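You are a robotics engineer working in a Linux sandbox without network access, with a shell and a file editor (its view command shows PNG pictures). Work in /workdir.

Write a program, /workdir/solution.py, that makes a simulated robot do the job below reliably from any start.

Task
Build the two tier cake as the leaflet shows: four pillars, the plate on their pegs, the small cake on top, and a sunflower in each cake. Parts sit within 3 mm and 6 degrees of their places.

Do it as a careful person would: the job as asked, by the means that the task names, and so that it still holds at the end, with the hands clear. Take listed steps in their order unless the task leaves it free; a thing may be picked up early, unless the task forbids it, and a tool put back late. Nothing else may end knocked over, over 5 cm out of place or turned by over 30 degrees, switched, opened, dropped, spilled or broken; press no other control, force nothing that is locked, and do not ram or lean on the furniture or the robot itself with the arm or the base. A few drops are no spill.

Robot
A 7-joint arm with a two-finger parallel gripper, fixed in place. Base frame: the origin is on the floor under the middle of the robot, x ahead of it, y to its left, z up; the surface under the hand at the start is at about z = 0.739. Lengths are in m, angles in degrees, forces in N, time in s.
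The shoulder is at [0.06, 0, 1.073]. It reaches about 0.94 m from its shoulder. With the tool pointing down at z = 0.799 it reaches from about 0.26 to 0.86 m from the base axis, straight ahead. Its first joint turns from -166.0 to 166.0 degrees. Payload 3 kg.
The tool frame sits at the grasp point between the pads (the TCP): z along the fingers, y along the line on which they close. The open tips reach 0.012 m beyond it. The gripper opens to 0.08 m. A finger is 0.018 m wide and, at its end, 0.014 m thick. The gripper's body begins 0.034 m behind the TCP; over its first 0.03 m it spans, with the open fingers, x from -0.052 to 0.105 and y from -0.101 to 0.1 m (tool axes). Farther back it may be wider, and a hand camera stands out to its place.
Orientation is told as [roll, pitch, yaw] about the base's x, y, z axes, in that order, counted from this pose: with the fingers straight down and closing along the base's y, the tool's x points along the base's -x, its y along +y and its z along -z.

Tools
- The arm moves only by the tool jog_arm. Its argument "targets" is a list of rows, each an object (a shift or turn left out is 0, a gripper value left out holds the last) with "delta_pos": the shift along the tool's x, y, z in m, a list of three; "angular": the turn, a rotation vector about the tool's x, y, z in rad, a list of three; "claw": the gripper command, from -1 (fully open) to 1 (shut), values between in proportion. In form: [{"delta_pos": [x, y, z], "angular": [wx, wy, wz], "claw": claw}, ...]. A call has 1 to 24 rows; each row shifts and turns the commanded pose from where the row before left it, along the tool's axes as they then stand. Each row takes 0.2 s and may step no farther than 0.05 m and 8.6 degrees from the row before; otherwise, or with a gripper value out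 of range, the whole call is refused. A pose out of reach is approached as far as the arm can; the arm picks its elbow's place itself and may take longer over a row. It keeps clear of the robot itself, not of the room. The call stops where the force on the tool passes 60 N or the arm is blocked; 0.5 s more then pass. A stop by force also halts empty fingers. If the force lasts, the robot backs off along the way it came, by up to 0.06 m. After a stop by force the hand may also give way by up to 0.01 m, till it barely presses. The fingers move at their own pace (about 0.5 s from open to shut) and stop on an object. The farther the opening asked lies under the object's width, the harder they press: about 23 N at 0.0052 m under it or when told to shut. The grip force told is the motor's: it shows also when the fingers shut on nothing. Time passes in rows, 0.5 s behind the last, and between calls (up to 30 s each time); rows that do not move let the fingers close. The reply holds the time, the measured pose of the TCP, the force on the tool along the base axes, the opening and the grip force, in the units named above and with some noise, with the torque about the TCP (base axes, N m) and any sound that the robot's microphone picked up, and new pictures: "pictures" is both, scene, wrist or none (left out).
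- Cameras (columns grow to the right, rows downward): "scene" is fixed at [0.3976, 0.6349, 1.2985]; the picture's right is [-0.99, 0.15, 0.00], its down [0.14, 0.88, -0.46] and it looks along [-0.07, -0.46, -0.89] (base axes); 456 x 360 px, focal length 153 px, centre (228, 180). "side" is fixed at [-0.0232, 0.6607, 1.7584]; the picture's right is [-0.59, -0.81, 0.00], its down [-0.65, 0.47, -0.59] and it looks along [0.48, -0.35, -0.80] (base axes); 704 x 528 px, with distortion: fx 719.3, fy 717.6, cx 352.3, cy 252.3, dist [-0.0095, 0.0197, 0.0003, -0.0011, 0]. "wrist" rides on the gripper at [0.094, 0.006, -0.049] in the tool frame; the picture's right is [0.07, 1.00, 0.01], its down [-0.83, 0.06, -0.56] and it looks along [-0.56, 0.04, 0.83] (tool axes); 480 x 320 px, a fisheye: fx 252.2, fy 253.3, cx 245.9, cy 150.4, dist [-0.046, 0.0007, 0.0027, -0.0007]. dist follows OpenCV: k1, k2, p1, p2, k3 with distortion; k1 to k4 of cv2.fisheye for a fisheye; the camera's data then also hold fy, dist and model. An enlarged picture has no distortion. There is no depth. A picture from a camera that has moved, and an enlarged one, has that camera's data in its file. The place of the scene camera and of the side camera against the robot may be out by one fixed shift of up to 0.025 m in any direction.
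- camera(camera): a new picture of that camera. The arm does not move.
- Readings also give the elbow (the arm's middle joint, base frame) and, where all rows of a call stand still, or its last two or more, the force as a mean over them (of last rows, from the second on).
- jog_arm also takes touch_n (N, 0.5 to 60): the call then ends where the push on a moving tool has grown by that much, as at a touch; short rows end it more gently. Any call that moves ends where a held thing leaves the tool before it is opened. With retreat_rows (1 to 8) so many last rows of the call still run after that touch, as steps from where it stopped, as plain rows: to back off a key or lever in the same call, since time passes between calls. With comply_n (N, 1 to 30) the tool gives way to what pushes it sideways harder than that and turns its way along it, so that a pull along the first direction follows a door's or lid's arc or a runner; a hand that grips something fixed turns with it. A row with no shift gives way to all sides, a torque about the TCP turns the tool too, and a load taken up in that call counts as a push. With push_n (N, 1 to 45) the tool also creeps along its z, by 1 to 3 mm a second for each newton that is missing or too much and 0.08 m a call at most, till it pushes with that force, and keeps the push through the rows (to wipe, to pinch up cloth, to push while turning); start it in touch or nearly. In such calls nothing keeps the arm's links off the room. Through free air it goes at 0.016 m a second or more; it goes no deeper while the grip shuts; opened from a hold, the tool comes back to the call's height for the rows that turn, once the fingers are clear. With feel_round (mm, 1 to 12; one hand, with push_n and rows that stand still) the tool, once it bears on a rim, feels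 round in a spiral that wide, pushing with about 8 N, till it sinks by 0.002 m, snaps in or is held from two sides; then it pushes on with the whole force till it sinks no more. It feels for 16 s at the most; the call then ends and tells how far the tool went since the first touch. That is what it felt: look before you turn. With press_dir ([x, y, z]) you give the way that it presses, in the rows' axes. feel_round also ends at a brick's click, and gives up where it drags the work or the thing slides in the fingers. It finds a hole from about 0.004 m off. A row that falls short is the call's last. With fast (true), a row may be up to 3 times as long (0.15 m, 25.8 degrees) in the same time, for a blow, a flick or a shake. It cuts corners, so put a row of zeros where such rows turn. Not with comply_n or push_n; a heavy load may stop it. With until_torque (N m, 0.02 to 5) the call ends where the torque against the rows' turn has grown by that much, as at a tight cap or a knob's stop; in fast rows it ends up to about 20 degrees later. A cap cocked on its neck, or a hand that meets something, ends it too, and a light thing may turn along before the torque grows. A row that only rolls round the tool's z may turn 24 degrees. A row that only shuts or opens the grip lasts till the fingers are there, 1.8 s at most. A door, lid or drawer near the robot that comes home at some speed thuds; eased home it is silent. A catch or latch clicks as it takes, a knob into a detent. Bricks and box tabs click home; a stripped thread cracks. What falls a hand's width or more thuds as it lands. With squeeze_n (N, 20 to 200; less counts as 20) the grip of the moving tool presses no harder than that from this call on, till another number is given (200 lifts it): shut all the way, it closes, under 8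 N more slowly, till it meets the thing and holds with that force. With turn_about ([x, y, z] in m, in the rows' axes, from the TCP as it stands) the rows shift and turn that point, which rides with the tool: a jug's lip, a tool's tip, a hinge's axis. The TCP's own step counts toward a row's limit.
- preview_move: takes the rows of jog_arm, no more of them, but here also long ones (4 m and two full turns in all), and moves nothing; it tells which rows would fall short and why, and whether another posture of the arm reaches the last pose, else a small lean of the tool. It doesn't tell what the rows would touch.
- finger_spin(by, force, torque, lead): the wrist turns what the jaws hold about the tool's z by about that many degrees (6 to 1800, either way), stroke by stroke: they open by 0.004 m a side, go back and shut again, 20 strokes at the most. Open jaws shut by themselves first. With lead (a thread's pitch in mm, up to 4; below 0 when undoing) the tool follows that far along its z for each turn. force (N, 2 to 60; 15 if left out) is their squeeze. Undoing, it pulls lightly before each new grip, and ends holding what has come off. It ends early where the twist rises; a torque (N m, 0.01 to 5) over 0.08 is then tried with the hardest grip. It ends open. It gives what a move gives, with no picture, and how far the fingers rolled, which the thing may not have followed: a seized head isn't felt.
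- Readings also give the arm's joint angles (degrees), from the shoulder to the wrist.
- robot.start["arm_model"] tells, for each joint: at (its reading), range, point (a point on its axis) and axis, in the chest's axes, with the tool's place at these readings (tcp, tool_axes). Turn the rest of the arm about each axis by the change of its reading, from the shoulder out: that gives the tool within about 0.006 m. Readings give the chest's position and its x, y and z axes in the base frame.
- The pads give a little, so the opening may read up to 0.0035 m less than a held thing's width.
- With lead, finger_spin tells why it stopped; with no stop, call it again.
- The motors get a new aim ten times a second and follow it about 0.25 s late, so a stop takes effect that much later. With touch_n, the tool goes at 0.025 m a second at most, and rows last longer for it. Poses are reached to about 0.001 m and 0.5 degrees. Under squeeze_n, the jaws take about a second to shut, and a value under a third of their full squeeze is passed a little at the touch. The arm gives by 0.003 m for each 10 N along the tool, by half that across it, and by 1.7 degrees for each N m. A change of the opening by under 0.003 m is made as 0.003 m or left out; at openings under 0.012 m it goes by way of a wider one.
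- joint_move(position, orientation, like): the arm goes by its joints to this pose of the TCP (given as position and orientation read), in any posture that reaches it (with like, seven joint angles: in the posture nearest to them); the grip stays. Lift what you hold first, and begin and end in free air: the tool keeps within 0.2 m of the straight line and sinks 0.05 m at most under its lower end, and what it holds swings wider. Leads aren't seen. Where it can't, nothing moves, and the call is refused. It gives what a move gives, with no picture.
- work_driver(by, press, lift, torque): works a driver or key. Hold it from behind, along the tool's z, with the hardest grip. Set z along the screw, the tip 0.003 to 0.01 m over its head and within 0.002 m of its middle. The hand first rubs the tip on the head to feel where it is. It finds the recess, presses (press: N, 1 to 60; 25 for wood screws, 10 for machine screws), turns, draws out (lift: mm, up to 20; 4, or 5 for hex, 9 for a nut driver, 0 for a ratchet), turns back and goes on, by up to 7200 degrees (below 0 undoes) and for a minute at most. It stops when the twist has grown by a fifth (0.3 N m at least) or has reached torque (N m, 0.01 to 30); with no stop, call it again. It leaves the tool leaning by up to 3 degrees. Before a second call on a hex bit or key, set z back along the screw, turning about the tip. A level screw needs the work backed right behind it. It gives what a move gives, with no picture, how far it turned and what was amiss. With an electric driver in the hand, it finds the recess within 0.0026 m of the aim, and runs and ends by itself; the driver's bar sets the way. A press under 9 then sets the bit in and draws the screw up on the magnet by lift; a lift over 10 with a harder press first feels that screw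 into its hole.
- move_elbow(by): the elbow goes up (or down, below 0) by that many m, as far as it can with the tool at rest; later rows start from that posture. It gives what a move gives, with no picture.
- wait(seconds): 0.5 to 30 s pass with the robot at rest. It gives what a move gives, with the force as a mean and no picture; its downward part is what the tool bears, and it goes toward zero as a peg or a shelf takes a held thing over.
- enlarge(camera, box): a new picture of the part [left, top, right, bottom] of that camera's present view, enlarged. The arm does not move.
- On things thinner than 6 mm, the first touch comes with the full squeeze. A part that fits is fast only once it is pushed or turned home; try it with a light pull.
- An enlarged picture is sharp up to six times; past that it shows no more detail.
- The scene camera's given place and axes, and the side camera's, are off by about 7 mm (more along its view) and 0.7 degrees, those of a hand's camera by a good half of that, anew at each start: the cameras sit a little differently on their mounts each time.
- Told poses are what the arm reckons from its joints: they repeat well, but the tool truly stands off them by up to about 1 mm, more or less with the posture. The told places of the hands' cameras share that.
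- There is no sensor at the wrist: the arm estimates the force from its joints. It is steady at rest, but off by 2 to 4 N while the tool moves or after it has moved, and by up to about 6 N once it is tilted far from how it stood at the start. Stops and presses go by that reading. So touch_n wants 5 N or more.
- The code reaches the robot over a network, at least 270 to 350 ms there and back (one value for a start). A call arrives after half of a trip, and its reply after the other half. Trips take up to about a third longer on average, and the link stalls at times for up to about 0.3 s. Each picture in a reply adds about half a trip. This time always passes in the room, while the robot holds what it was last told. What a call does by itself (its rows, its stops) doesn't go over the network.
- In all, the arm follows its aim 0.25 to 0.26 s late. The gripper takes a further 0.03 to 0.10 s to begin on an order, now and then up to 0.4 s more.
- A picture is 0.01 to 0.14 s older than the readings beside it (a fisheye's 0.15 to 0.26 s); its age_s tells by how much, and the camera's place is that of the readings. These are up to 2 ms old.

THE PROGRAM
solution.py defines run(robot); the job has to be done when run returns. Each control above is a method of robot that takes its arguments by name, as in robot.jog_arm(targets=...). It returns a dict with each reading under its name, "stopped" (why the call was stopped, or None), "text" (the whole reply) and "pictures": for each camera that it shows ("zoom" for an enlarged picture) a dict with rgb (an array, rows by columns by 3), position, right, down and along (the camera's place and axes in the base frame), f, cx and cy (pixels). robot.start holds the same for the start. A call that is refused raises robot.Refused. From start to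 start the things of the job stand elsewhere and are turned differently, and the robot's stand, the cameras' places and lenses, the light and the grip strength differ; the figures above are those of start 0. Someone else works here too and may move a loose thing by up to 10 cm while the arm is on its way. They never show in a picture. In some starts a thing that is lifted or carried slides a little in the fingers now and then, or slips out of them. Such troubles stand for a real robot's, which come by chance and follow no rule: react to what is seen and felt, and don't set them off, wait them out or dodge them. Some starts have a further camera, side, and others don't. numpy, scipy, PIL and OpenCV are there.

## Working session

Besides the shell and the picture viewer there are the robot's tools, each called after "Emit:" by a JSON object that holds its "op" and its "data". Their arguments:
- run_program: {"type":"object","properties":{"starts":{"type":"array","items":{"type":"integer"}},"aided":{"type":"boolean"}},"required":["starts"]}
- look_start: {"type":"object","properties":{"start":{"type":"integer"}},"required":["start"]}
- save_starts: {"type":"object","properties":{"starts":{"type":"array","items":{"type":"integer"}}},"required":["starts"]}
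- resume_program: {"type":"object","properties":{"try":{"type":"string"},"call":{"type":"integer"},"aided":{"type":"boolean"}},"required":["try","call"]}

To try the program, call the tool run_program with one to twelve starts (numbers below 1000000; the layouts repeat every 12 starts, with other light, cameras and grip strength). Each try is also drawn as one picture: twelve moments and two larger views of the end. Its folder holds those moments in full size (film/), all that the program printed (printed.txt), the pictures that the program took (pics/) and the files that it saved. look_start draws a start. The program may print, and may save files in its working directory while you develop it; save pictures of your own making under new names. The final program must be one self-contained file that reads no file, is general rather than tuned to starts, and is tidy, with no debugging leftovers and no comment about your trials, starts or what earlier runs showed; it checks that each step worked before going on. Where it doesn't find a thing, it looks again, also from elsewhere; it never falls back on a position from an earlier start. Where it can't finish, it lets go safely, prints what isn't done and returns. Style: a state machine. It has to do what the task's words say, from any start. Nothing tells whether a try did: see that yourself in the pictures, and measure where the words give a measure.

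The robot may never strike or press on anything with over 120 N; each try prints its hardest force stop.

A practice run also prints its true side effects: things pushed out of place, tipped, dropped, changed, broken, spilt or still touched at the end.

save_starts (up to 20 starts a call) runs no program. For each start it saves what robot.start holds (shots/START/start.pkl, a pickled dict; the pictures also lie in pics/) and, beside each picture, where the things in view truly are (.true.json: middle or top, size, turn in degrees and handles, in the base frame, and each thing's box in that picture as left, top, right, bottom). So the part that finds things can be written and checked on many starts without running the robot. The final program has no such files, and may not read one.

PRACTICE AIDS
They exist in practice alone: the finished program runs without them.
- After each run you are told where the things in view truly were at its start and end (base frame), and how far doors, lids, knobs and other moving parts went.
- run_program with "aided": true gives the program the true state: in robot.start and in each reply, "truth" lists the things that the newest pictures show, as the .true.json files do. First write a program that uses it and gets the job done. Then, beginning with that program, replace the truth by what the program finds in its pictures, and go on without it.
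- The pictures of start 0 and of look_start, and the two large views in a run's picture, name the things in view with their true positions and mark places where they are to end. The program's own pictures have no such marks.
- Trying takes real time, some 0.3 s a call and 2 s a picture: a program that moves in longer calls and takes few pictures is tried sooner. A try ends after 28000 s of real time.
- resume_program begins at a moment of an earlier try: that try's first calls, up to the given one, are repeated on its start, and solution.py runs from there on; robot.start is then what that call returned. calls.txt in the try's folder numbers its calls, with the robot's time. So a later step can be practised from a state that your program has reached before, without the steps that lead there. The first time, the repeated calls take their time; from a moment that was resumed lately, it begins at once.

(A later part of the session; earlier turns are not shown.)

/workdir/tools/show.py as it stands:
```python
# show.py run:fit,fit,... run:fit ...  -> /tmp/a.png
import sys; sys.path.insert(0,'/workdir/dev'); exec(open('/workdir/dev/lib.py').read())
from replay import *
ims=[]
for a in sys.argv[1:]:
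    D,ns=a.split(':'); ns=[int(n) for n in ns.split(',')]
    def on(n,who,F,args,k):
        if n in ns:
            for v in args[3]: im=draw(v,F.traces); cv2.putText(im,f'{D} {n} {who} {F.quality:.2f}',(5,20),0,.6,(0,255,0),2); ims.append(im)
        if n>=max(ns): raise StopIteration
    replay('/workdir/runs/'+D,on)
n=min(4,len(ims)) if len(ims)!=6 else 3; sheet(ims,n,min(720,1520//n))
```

```bash
cd /workdir && grep -E "\['|\[\"" runs/050_start89/log.txt | cut -c1-14,90-260 | head; awk '$1>1164' runs/050_start89/log.txt | grep -E 'true red|PRINT|held \[|STATE (pick|insert|release)' | cut -c1-150; grep -rhoE "(sound|heard|microphone)[^']*" runs/0[345]*/log.txt | sort | uniq -c
```

```text
1243.7  #696 j0.0589 0.1  ['heard: thud, thud'] j7,10
1465.3  #805 jp 0.0372 0.0  ['heard: thud'] j-1,11
1164.2 PRINT verify: the small cake does not sit in its place
1172.6     true red velvet top tier [0.289, -0.226, 1.116] yaw -59.0 tilt 3 [1.084, 1.148]
1176.4     true red velvet top tier [0.342, -0.156, 1.115] yaw -42.0 tilt 3 [1.082, 1.147]
1180.4     true red velvet top tier [0.374, -0.074, 1.114] yaw -27.0 tilt 3 [1.082, 1.146]
1184.3     true red velvet top tier [0.382, 0.014, 1.116] yaw -11.0 tilt 3 [1.083, 1.148]
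1188.0     true red velvet top tier [0.366, 0.101, 1.115] yaw 4.0 tilt 3 [1.083, 1.148]
1191.9     true red velvet top tier [0.327, 0.179, 1.115] yaw 20.0 tilt 3 [1.082, 1.147]
1195.7     true red velvet top tier [0.269, 0.246, 1.115] yaw 35.0 tilt 3 [1.083, 1.147]
1199.4     true red velvet top tier [0.194, 0.293, 1.115] yaw 51.0 tilt 3 [1.083, 1.147]
1205.4     true red velvet top tier [0.253, 0.485, 1.115] yaw 51.0 tilt 3 [1.082, 1.147]
1209.6     true red velvet top tier [0.377, 0.414, 1.115] yaw 36.0 tilt 3 [1.083, 1.148]
1214.0     true red velvet top tier [0.477, 0.312, 1.115] yaw 20.0 tilt 3 [1.083, 1.147]
1218.4     true red velvet top tier [0.546, 0.187, 1.115] yaw 4.0 tilt 3 [1.083, 1.148]
1222.6     true red velvet top tier [0.579, 0.049, 1.115] yaw -12.0 tilt 3 [1.083, 1.147]
1226.8     true red velvet top tier [0.573, -0.094, 1.116] yaw -28.0 tilt 3 [1.083, 1.148]
1232.8     true red velvet top tier [0.529, -0.229, 1.115] yaw -43.0 tilt 3 [1.083, 1.148]
1237.0     true red velvet top tier [0.448, -0.347, 1.115] yaw -59.0 tilt 4 [1.082, 1.148]
1243.7     true red velvet top tier [0.711, -0.034, 0.779] yaw 26.0 tilt 11 [0.734, 0.824]
1245.1     true red velvet top tier [0.71, -0.049, 0.766] yaw 26.0 tilt 0 [0.738, 0.794]
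1300.3 PRINT find: no small cake is in sight
1413.3 STATE pick small cake on the plate call 779
1431.5     true red velvet top tier [0.713, -0.05, 0.766] yaw 26.0 tilt 0 [0.738, 0.794]
1438.2     true red velvet top tier [0.711, -0.052, 0.766] yaw 26.0 tilt 0 [0.738, 0.794]
1441.2     true red velvet top tier [0.709, -0.052, 0.766] yaw 26.0 tilt 1 [0.737, 0.795]
1453.7     true red velvet top tier [0.709, -0.053, 0.816] yaw 26.0 tilt 1 [0.787, 0.846]
1455.2   held [  9.57 -23.45  47.7 ] axis [-12.38 -17.09] tcp in part [-37.22   0.5   39.74] err 0.45 fit522 sq 0.257 q 0.46 4/12
1459.6     true red velvet top tier [0.708, -0.053, 0.914] yaw 27.0 tilt 1 [0.884, 0.944]
1465.3     true red velvet top tier [0.631, -0.071, 0.766] yaw -34.0 tilt 1 [0.737, 0.795]
1475.8 PRINT carry: the small cake is not in the hand as it was
1595.1 STATE pick small cake on the plate call 878
1618.2     true red velvet top tier [0.628, -0.072, 0.766] yaw -34.0 tilt 1 [0.737, 0.795]
1622.0     true red velvet top tier [0.624, -0.07, 0.766] yaw -33.0 tilt 2 [0.736, 0.797]
1627.8     true red velvet top tier [0.625, -0.072, 0.767] yaw -34.0 tilt 1 [0.738, 0.796]
1631.9     true red velvet top tier [0.625, -0.071, 0.816] yaw -34.0 tilt 1 [0.787, 0.845]
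1633.3   held [-10.76 -19.08  32.29] axis [14.46 -7.  ] tcp in part [-22.3    7.01  31.64] err 0.43 fit675 sq 0.078 q 0.50 43/48
1643.3     true red velvet top tier [0.622, 0.005, 0.988] yaw -71.0 tilt 18 [0.93, 1.045]
1647.6     true red velvet top tier [0.597, 0.101, 0.995] yaw -111.0 tilt 26 [0.933, 1.056]
1651.9     true red velvet top tier [0.547, 0.152, 0.996] yaw -112.0 tilt 26 [0.934, 1.057]
1653.2   held [-10.93 -20.19  30.84] axis [18.18 -1.23] tcp in part [-19.48   8.02  32.54] err 0.39 fit700 sq 0.086 q 0.56 19/24
1653.2 STATE insert small cake on the plate call 905
1659.6     true red velvet top tier [0.55, 0.15, 0.966] yaw -112.0 tilt 31 [0.905, 1.028]
1661.1   held [  6.13 -23.8   34.87] axis [-16.87   0.52] tcp in part [-23.42   5.64  35.63] err 0.49 fit716 sq 0.146 q 0.41 11/12
1666.9     true red velvet top tier [0.551, 0.15, 0.961] yaw -112.0 tilt 19 [0.905, 1.017]
1668.6     true red velvet top tier [0.562, 0.152, 0.954] yaw -112.0 tilt 19 [0.899, 1.009]
1672.4     true red velvet top tier [0.561, 0.154, 0.95] yaw -111.0 tilt 19 [0.897, 1.004]
1675.7     true red velvet top tier [0.562, 0.154, 0.953] yaw -110.0 tilt 19 [0.9, 1.006]
1677.4     true red velvet top tier [0.561, 0.153, 0.952] yaw -110.0 tilt 18 [0.9, 1.005]
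1679.8   held [  5.74 -25.94  33.76] axis [-16.49   2.21] tcp in part [-24.47   5.9   35.24] err 0.46 fit720 sq 0.126 q 0.46 3/12
1679.8 STATE release small cake on the plate call 918
1684.2     true red velvet top tier [0.561, 0.148, 0.951] yaw -113.0 tilt 22 [0.888, 1.013]
1696.1 PRINT verify: the small cake does not sit in its place
1786.8 PRINT the top of the large cake does not show as it should
1812.0 STATE pick small cake on the plate call 994
1830.1     true red velvet top tier [0.566, 0.151, 0.951] yaw -111.0 tilt 23 [0.892, 1.011]
1830.1 PRINT pick: the hand met something on its way to the small cake
1835.7     true red velvet top tier [0.563, 0.15, 0.951] yaw -111.0 tilt 22 [0.889, 1.013]
1904.0 PRINT the top of the large cake does not show as it should
1925.8 STATE pick small cake on the plate call 1056
1944.0     true red velvet top tier [0.568, 0.153, 0.951] yaw -110.0 tilt 23 [0.894, 1.009]
1944.0 PRINT pick: the hand met something on its way to the small cake
2028.9 PRINT the top of the large cake does not show as it should
2051.6 STATE pick small cake on the plate call 1126
2069.2     true red velvet top tier [0.566, 0.151, 0.948] yaw -112.0 tilt 23 [0.887, 1.009]
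2072.6     true red velvet top tier [0.567, 0.155, 0.951] yaw -109.0 tilt 24 [0.896, 1.005]
2080.5     true red velvet top tier [0.567, 0.154, 1.0] yaw -111.0 tilt 22 [0.946, 1.054]
2081.9   held [  8.31 -27.47  35.74] axis [-18.02 -11.07] tcp in part [ 7.92 33.55 30.77] err 0.44 fit949 sq 0.114 q 0.43 11/12
2089.6     true red velvet top tier [0.604, 0.158, 1.005] yaw -70.0 tilt 17 [0.954, 1.056]
2093.8     true red velvet top tier [0.554, 0.159, 1.005] yaw -70.0 tilt 17 [0.954, 1.056]
2095.2   held [  3.61 -29.61  35.95] axis [-14.6   -7.49] tcp in part [ 9.8  33.38 31.75] err 0.45 fit957 sq 0.036 q 0.45 6/12
2095.2 STATE insert small cake on the plate call 1148
2098.6     true red velvet top tier [0.551, 0.158, 0.974] yaw -78.0 tilt 13 [0.925, 1.022]
2099.9   held [  1.56 -27.9   30.39] axis [-11.85  -3.82] tcp in part [11.56 28.19 28.36] err 0.43 fit967 sq 0.096 q 0.47 4/12
2104.3     true red velvet top tier [0.553, 0.155, 0.957] yaw -85.0 tilt 11 [0.91, 1.005]
2117.1     true red velvet top tier [0.554, 0.155, 0.955] yaw -88.0 tilt 11 [0.908, 1.003]
2117.1   held [  2.66 -29.69  31.48] axis [-13.07  -4.71] tcp in part [ 9.86 31.24 28.95] err 0.43 fit978 sq 0.067 q 0.48 3/12
2117.1 STATE release small cake on the plate call 1161
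2120.3     true red velvet top tier [0.556, 0.15, 0.953] yaw -86.0 tilt 12 [0.906, 1.0]
2124.4     true red velvet top tier [0.552, 0.152, 0.949] yaw -91.0 tilt 17 [0.892, 1.005]
2131.6 PRINT verify: the small cake does not sit in its place
2219.8 PRINT the top of the large cake does not show as it should
2240.7 STATE pick small cake on the plate call 1235
2257.4 PRINT pick: the hand met something on its way to the small cake
2265.4 PRINT not done: small cake on the plate, sunflower in the small cake
     19 heard: thud
      2 heard: thud, thud
      1 heard: thud, thud, thud
```

```bash
cd /workdir && python tools/show.py 050_start89:180,227,254,271,285,295 && sed -i 's/^n=min(4,len(ims)) if len(ims)!=6 else 3/n=min(4,len(ims)) if len(ims)!=6 else 3/' tools/show.py
```

```text
(no output)
```

View /tmp/a.png

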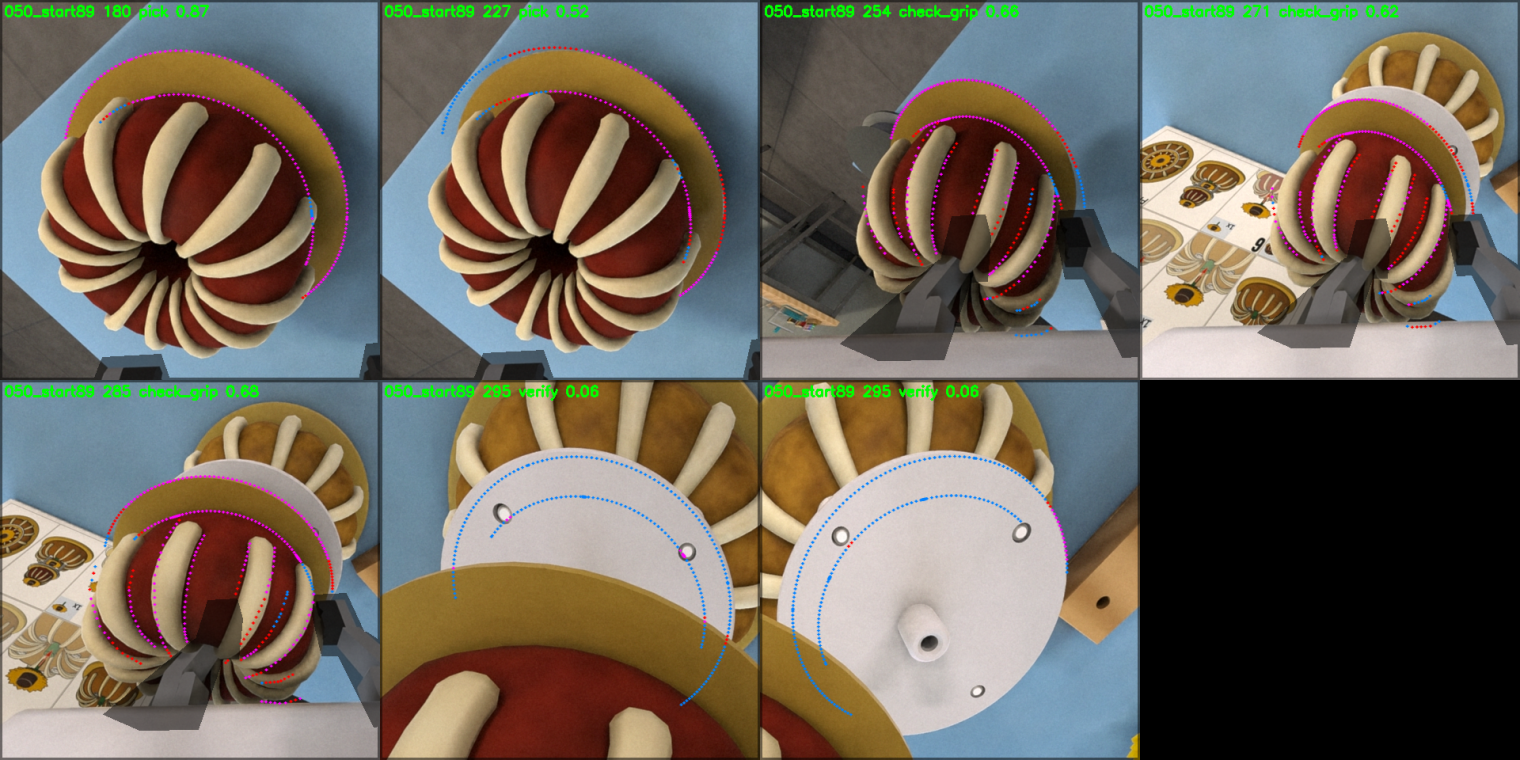

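```bash
cd /workdir && grep -h EXP runs/039_*/log.txt | cut -c1-110 | grep sq20; for r in runs/03[3-6]_* runs/038_*; do echo $r $(grep -c EXP $r/log.txt); done | head -30; grep -h EXP runs/038_*/log.txt | cut -c1-200 | head -8
```

```text
  28.1 EXP sq20 1.4/12 0.1/4 0.1/4 0.1/4 0.1/4 0.1/4 0.1/4 0.1/4
  61.8 EXP sq20 3.2/14 0.3/7 0.1/5 0.1/6 -0.1/5 -0.1/5 0.1/5 -0.1/4
  95.5 EXP sq20 3.4/12 0.5/6 0.5/7 0.1/5 0.1/5 0.1/4 0.1/4 0.1/5
 129.1 EXP sq20 2.6/14 0.1/5 0.3/5 0.1/5 0.1/5 0.1/4 0.1/4 -0.1/5
 163.4 EXP sq20 0.8/7 0.3/4 0.1/4 0.3/4 0.3/4 0.3/4 0.1/4 0.3/3
 196.7 EXP sq20 2.5/14 0.1/4 0.3/4 0.5/6 0.3/4 0.1/4 0.1/4 0.3/5
 229.9 EXP sq20 4.1/13 0.3/6 0.1/5 -0.1/4 -0.1/4 -0.1/5 -0.1/4 -0.1/5
 265.5 EXP sq20 -0.1/0 -0.1/0 -0.1/0 -0.1/0 -0.1/0 -0.1/0 -0.1/0 -0.1/0
 299.1 EXP sq20 -1.1/1 -1.1/0 -1.1/0 -1.1/0 -1.1/0 -1.1/0 -1.1/0 -1.1/0
  26.6 EXP sq20 1.4/13 0.6/9 0.6/8 0.6/8 0.6/8 0.6/8 0.6/8 0.6/8
  60.0 EXP sq20 2.0/15 0.3/8 0.3/8 0.3/8 0.3/8 0.3/8 0.3/8 0.3/8
  93.4 EXP sq20 1.1/13 0.6/10 0.6/10 0.6/9 0.6/10 0.6/9 0.6/9 0.6/9
 126.7 EXP sq20 2.5/15 0.6/8 0.6/8 0.6/9 0.6/9 0.6/9 0.6/9 0.6/9
 159.8 EXP sq20 1.1/11 -0.0/6 -0.0/5 -0.0/5 -0.0/6 -0.0/6 -0.0/5 -0.0/5
 192.6 EXP sq20 0.3/6 -0.0/5 -0.0/5 -0.0/5 -0.0/5 -0.0/4 -0.0/5 -0.0/5
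 225.9 EXP sq20 0.3/6 -0.0/4 -0.0/4 -0.0/4 -0.0/4 -0.0/4 -0.0/4 -0.0/4
 258.9 EXP sq20 0.3/6 -0.0/4 -0.0/4 -0.0/4 -0.0/4 -0.0/4 -0.0/4 -0.0/4
 291.9 EXP sq20 -0.0/5 -0.0/4 -0.0/4 -0.0/4 -0.0/4 -0.0/4 -0.0/4 -0.0/4
runs/033_start67 0
runs/035_start63 28
runs/038_start80 8
 759.7 EXP 0 [600.8  10.4 806.1] 0.0416 5.0 [ 1.  -1.5 -2.5] ([0.599, 0.044, 0.81], -177.0, 7, [0.773, 0.846], [0.142, 0.142, 0.055])
 762.1 EXP 1 [600.9  10.4 811.2] 0.0416 5.3 [ 1.5 -0.4 -1.3] ([0.599, 0.044, 0.815], -177.0, 6, [0.778, 0.851], [0.142, 0.142, 0.055])
 765.9 EXP 2 [600.9  10.6 816.3] 0.0416 6.1 [ 1.  -1.4 -2.6] ([0.599, 0.044, 0.82], -177.0, 6, [0.783, 0.856], [0.142, 0.142, 0.055])
 768.2 EXP 3 [601.   10.4 821.4] 0.0416 5.6 [ 0.5 -2.7 -3. ] ([0.599, 0.045, 0.825], -177.0, 6, [0.789, 0.861], [0.142, 0.142, 0.055])
 772.0 EXP 4 [600.9  10.6 826.2] 0.0416 5.5 [ 0.7 -2.2 -3.7] ([0.599, 0.045, 0.83], -177.0, 6, [0.793, 0.866], [0.142, 0.142, 0.055])
 774.4 EXP 5 [600.8  10.6 831. ] 0.0416 5.4 [ 0.5 -0.7 -4.2] ([0.599, 0.045, 0.834], -177.0, 6, [0.798, 0.871], [0.142, 0.142, 0.055])
 778.1 EXP 6 [601.1  10.1 835.8] 0.0416 5.1 [ 0.5 -0.8 -4.2] ([0.599, 0.044, 0.839], -177.0, 6, [0.803, 0.876], [0.142, 0.142, 0.055])
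 780.5 EXP 7 [601.2  10.2 840.8] 0.0416 5.3 [ 0.1 -0.2 -3.6] ([0.599, 0.044, 0.844], -177.0, 6, [0.808, 0.88], [0.142, 0.142, 0.055])
```

```bash
cd /workdir && wc -l src/*.py && cat src/01_base.py src/02*.py
```

```text
  120 src/01_base.py
  144 src/02_shapes.py
  228 src/03_sight.py
  175 src/04_find.py
  187 src/05_arm.py
  194 src/06_plan.py
  416 src/07_job.py
 1464 total
"""Builds the two tier cake: sunflower, four pillars, plate, small cake, sunflower.

Everything is measured with the wrist camera. A sweep over the table finds the things roughly by
their colours; their outlines, fitted in enlarged pictures, then give their poses on the table, in
the hand and on the cake. The state machine at the end of the file (class Job) takes each part
through FIND, PICK, CARRY, INSERT, RELEASE and VERIFY, and goes back wherever a check fails.
"""
from contextlib import suppress
from dataclasses import dataclass, replace
from functools import reduce
from itertools import product

import cv2
import numpy as np
from scipy import ndimage
from scipy.spatial.transform import Rotation

# ------------------------------------------------------------------------------------- geometry

MM = 0.001
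DEG = np.pi / 180
X, Y, UP = np.eye(3)
FINGERS_DOWN = np.diag([-1.0, 1.0, -1.0])
SHOULDER = np.array([0.06, 0.0, 1.073])
UPPER_ARM, FOREARM = 0.327, 0.393


class Trouble(Exception):
    """A step did not go as it should."""


def rotation(vector):
    return Rotation.from_rotvec(vector).as_matrix()


def rotation_vector(matrix):
    return Rotation.from_matrix(matrix).as_rotvec()


def yaw(angle):
    c, s = np.cos(angle), np.sin(angle)
    return np.array([[c, -s, 0.0], [s, c, 0.0], [0.0, 0.0, 1.0]])


def norm(vectors):
    return np.linalg.norm(vectors, axis=-1)


def unit(vectors):
    return vectors / (norm(vectors)[..., None] + 1e-12)


def swing(a, b):
    """The shortest turn from direction a to direction b, as a rotation vector."""
    normal = np.cross(a, b)
    return unit(normal) * np.arctan2(norm(normal), a @ b)


def wrap(angle, period=2 * np.pi):
    return (angle + period / 2) % period - period / 2


def bearing(point):
    return np.arctan2(point[1], point[0] - SHOULDER[0])


def reach(point):
    return norm((point - SHOULDER)[:2])


def polar(angle, radius, z):
    return np.array([SHOULDER[0] + radius * np.cos(angle), radius * np.sin(angle), z])


def circle(count, start=0.0):
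    angles = start + np.arange(count) * 2 * np.pi / count
    return np.stack([np.cos(angles), np.sin(angles), np.zeros(count)], axis=1)


def lattice(low, high, step=np.inf):
    """Points that fill a box; its corners alone when no step is given."""
    axes = [np.linspace(a, b, 2 + int(abs(b - a) / step)) for a, b in zip(low, high)]
    return np.stack(np.meshgrid(*axes), axis=-1).reshape(-1, 3)


class Pose:
    """A place p and the axes R of a frame."""

    def __init__(self, p=(0, 0, 0), R=None):
        self.p = np.array(p, float)
        self.R = np.eye(3) if R is None else R

    def __matmul__(self, other):
        return Pose(self.outward(other.p), self.R @ other.R)

    def inverse(self):
        return Pose(-self.p @ self.R, self.R.T)

    def outward(self, points):
        return points @ self.R.T + self.p

    def inward(self, points):
        return (points - self.p) @ self.R

    def shifted(self, by):
        return Pose(self.p + by, self.R)

    @property
    def axis(self):
        return self.R[:, 2]

    @property
    def tilt(self):
        return np.arccos(np.clip(self.R[2, 2], -1, 1))

    @property
    def heading(self):
        return np.arctan2(self.R[1, 0] - self.R[0, 1], self.R[0, 0] + self.R[1, 1])


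# --------------------------------------------------------------------------------------- shapes
# Sizes are those of the nominal kit, in mm; the scale of the kit at hand is measured.

TINTS = {
    "white": lambda r, g, b: 2 * np.minimum(r, b) - np.maximum(r, b),
    "dark": lambda r, g, b: -(r + g) / 2,
    "green": lambda r, g, b: 1.5 * g - r,
    "leaf": lambda r, g, b: g - np.maximum(r, b),
    "yellow": lambda r, g, b: 1.5 * g - b,
    "warm": lambda r, g, b: r - b,
    "red": lambda r, g, b: r - 1.5 * g,
}


@dataclass(frozen=True, eq=False)
class Turned:
    """A solid of revolution that has more of a tint than what lies behind it."""
    profile: tuple               # (radius, height) from the foot up; a single pair is a disc
    tint: str
    shown: tuple = (-999, 999)   # the heights between which its outline counts
    rough: float = 0.0           # how far the true outline strays from the smooth one
    at: Pose = Pose()            # its pose within the thing, in nominal metres
    contrary: float = 0.0        # how much an edge counts with more of the tint outside it

    def corners(self):
        first, last = self.profile[0][1], self.profile[-1][1]
        return np.array([(0, first), *self.profile, (0, last + 1e-3)]).T * MM

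    def hull(self):
        return self.at.outward(np.vstack([(r + self.rough) * circle(24) + z * UP
                                          for r, z in self.profile]) * MM)

    def outline(self, eye):
        """Points of the silhouette seen from the eye, and their outward normals."""
        eye = self.at.inward(eye)
        r, z = self.corners()
        lengths = np.hypot(np.diff(r), np.diff(z))
        out, up = np.diff(z) / lengths, -np.diff(r) / lengths
        pieces = []
        for k in range(1, len(r) - 1):
            ring = circle(int(24 + r[k] / (0.4 * MM)))
            points = r[k] * ring + z[k] * UP
            below, above = out[k - 1] * ring + up[k - 1] * UP, out[k] * ring + up[k] * UP
            rim = ((eye - points) * below).sum(1) * ((eye - points) * above).sum(1) < 0
            across = ring if len(self.profile) == 1 else below + above
            pieces.append((points[rim], np.cross(UP, ring)[rim], across[rim]))
        for k in np.flatnonzero(out > 0.01):
            graze = (r[k] - up[k] * (eye[2] - z[k]) / out[k]) / (norm(eye[:2]) + 1e-9)
            for side in (-1, 1) if abs(graze) < 1 else ():
                way = yaw(np.arctan2(eye[1], eye[0]) + side * np.arccos(graze)) @ X
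                a, b = r[k] * way + z[k] * UP, r[k + 1] * way + z[k + 1] * UP
                points = np.linspace(a, b, 3 + int(lengths[k] / (1.5 * MM)))[1:-1]
                pieces.append(np.broadcast_arrays(points, b - a, out[k] * way + up[k] * UP))
        points, along, across = (np.vstack(column) for column in zip(*pieces))
        normals = unit(np.cross(points - eye, along))
        normals *= np.sign((normals * across).sum(1))[:, None]
        depths = np.linspace(-1, 1, 60)[:, None, None] * np.hypot(r.max(), np.ptp(z))
        rays = points + 0.5 * MM * normals + depths * unit(points - eye)
        covered = (norm(rays[..., :2]) < np.interp(rays[..., 2], z, r, 0, 0)).any(0)
        keep = ~covered & (points[:, 2] > self.shown[0] * MM) & (points[:, 2] < self.shown[1] * MM)
        return self.at.outward(points[keep]), normals[keep] @ self.at.R.T


@dataclass(frozen=True, eq=False)
class Petals(Turned):
    """A ring of eleven pointed petals; the profile runs from a petal's shoulders to its tip."""
    half_width: float = 0.0

    def outline(self, eye):
        (base, low), (tip, high) = self.profile
        ends = np.array([[(base, side * self.half_width, low), (tip, 0, high)] @ yaw(k * 2 * np.pi / 11)
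                         for k in range(11) for side in (-1, 1)]) * MM
        shoulders, tips = self.at.outward(np.repeat(ends, 6, axis=0)).swapaxes(0, 1)
        points = shoulders + np.tile(np.linspace(0, 0.85, 6), len(ends))[:, None] * (tips - shoulders)
        normals = unit(np.cross(points - eye, tips - shoulders))
        normals *= np.sign((normals * (tips - tips.mean(0))).sum(1))[:, None]
        facing = abs(unit(eye - points) @ self.at.axis) > 0.25
        return points[facing], normals[facing]


@dataclass(frozen=True, eq=False)
class Ribs(Turned):
    """Strands of icing that run up along the profile, one at each of the angles."""
    radii: tuple = ()
    angles: tuple = ()

    def outline(self, eye):
        eye, ways = self.at.inward(eye), np.array([[yaw(angle) @ X] for angle in self.angles])
        r, z, radii = ndimage.zoom(np.c_[self.profile, self.radii].T * MM, (1, 4), order=1)[..., None]
        middles = r * ways + z * UP
        along, rays = unit(np.gradient(middles, axis=1)), unit(eye - middles)
        facing = (np.cross(np.cross(UP, ways), along) * rays).sum(2) > 0.4
        normals = np.multiply.outer((-1, 1), unit(np.cross(along, rays)))
        return (self.at.outward(np.vstack((middles + radii * normals)[:, facing])),
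                np.vstack(normals[:, facing]) @ self.at.R.T)


def placed(shape, pose):
    return tuple(replace(solid, at=pose @ solid.at) for solid in shape)


PEG_CIRCLE = 63 * MM * circle(4)


def four(shape):
    return sum((placed(shape, Pose(point)) for point in PEG_CIRCLE), ())


TUBE = (Turned(((11.6, -14), (11.6, -0.3)), "green", shown=(-13, 1)),)
SOCKET = (Turned(((10.1, -3), (10.1, 0)), "white", shown=(-0.5, 1)), Turned(((5, -2),), "dark"))
LARGE_CAKE = TUBE + four(SOCKET)
HEART = (Turned(((17.1, 36.7), (17.1, 46.4), (15.6, 49.3), (12, 50.2), (2, 51.3)), "dark"),)
ROUND_FLOWER = HEART + (Turned(((40.7, 41),), "yellow", rough=3.5),)
FLOWER_SHAPE = HEART + (
    Petals(((40.25, 41.05), (45.15, 42.05)), "yellow", half_width=5),
    Petals(((38.85, 41), (41.75, 41.45)), "yellow", half_width=3.6, at=Pose(R=yaw(np.pi))))
FLOWER_BACK = (Turned(((27.2, 33.3),), "green"),)
FACE_DOWN = Pose(51.3 * MM * UP, rotation(np.pi * X))
STEM = Turned(((4, 2), (4, 33), (17, 37), (42, 41), (17, 42)), "leaf", shown=(3, 32))
WHOLE_PILLAR = (Turned(((3, 0), (4.9, 3), (4.9, 32.3), (10.1, 32.3), (10.1, 35.6), (7.7, 40.5),
                        (7.7, 84), (10.1, 87.5), (10.1, 91.3), (3.7, 91.3), (3.7, 96), (2.8, 97.6)),
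                       "white", contrary=0.6),)
PILLAR_SHAPE = (replace(WHOLE_PILLAR[0], shown=(33, 99)),)
PILLAR_TOP = Turned(((10.1, 91.3),), "white", contrary=1.0)
PLATE_RIM = (Turned(((78.4, 0.5), (78.4, 6)), "white"),)
PLATE_SHAPE = PLATE_RIM + four((Turned(((4.25, 6),), "dark"),)) + (Turned(((3.9, 35),), "dark"),)
SMALL_CAKE_SHAPE = (Turned(((72.7, 0), (72.7, 2.7), (61, 2.7), (63, 25), (55, 45), (36, 56)), "warm",
                           shown=(-1, 2.8)),
                    Turned(((57.3, 2.8), (58.8, 12), (57.5, 22), (54.7, 32), (48.5, 40)), "red",
                           shown=(0, 14), rough=1))
ICING = Ribs(((57.9, 27.5), (55.8, 39.2), (50.3, 47.6), (43.4, 52.2), (35.2, 54.4), (27.5, 53.9)), "white",
             rough=0.5, radii=(5.1, 5, 4.6, 3.9, 3.2, 2.7))
LARGE_CAKE_BODY = Turned(((138, -95), (122, -76), (118, -56), (112, -37), (100, -18), (75, 0)), "warm")
LARGE_CAKE_HEIGHT = 95.3 * MM
LEAFLET = np.vstack([lattice((0.42 * z - 6, -245, z), (185, 245, z)) for z in range(0, 261, 10)]) * MM


def finger_hulls(gap):
    """The tip and the shank of either finger, in the tool frame."""
    tip = lattice((-10, -1, -10), (10, 16, 13))
    shank = np.vstack([lattice((-10, 7, -9), (10, 17, -9)), lattice((-13, 14, -36), (13, 40, -36))])
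    return [(part * MM + gap / 2 * Y) * (1, side, 1) for side in (-1, 1) for part in (tip, shank)]
```

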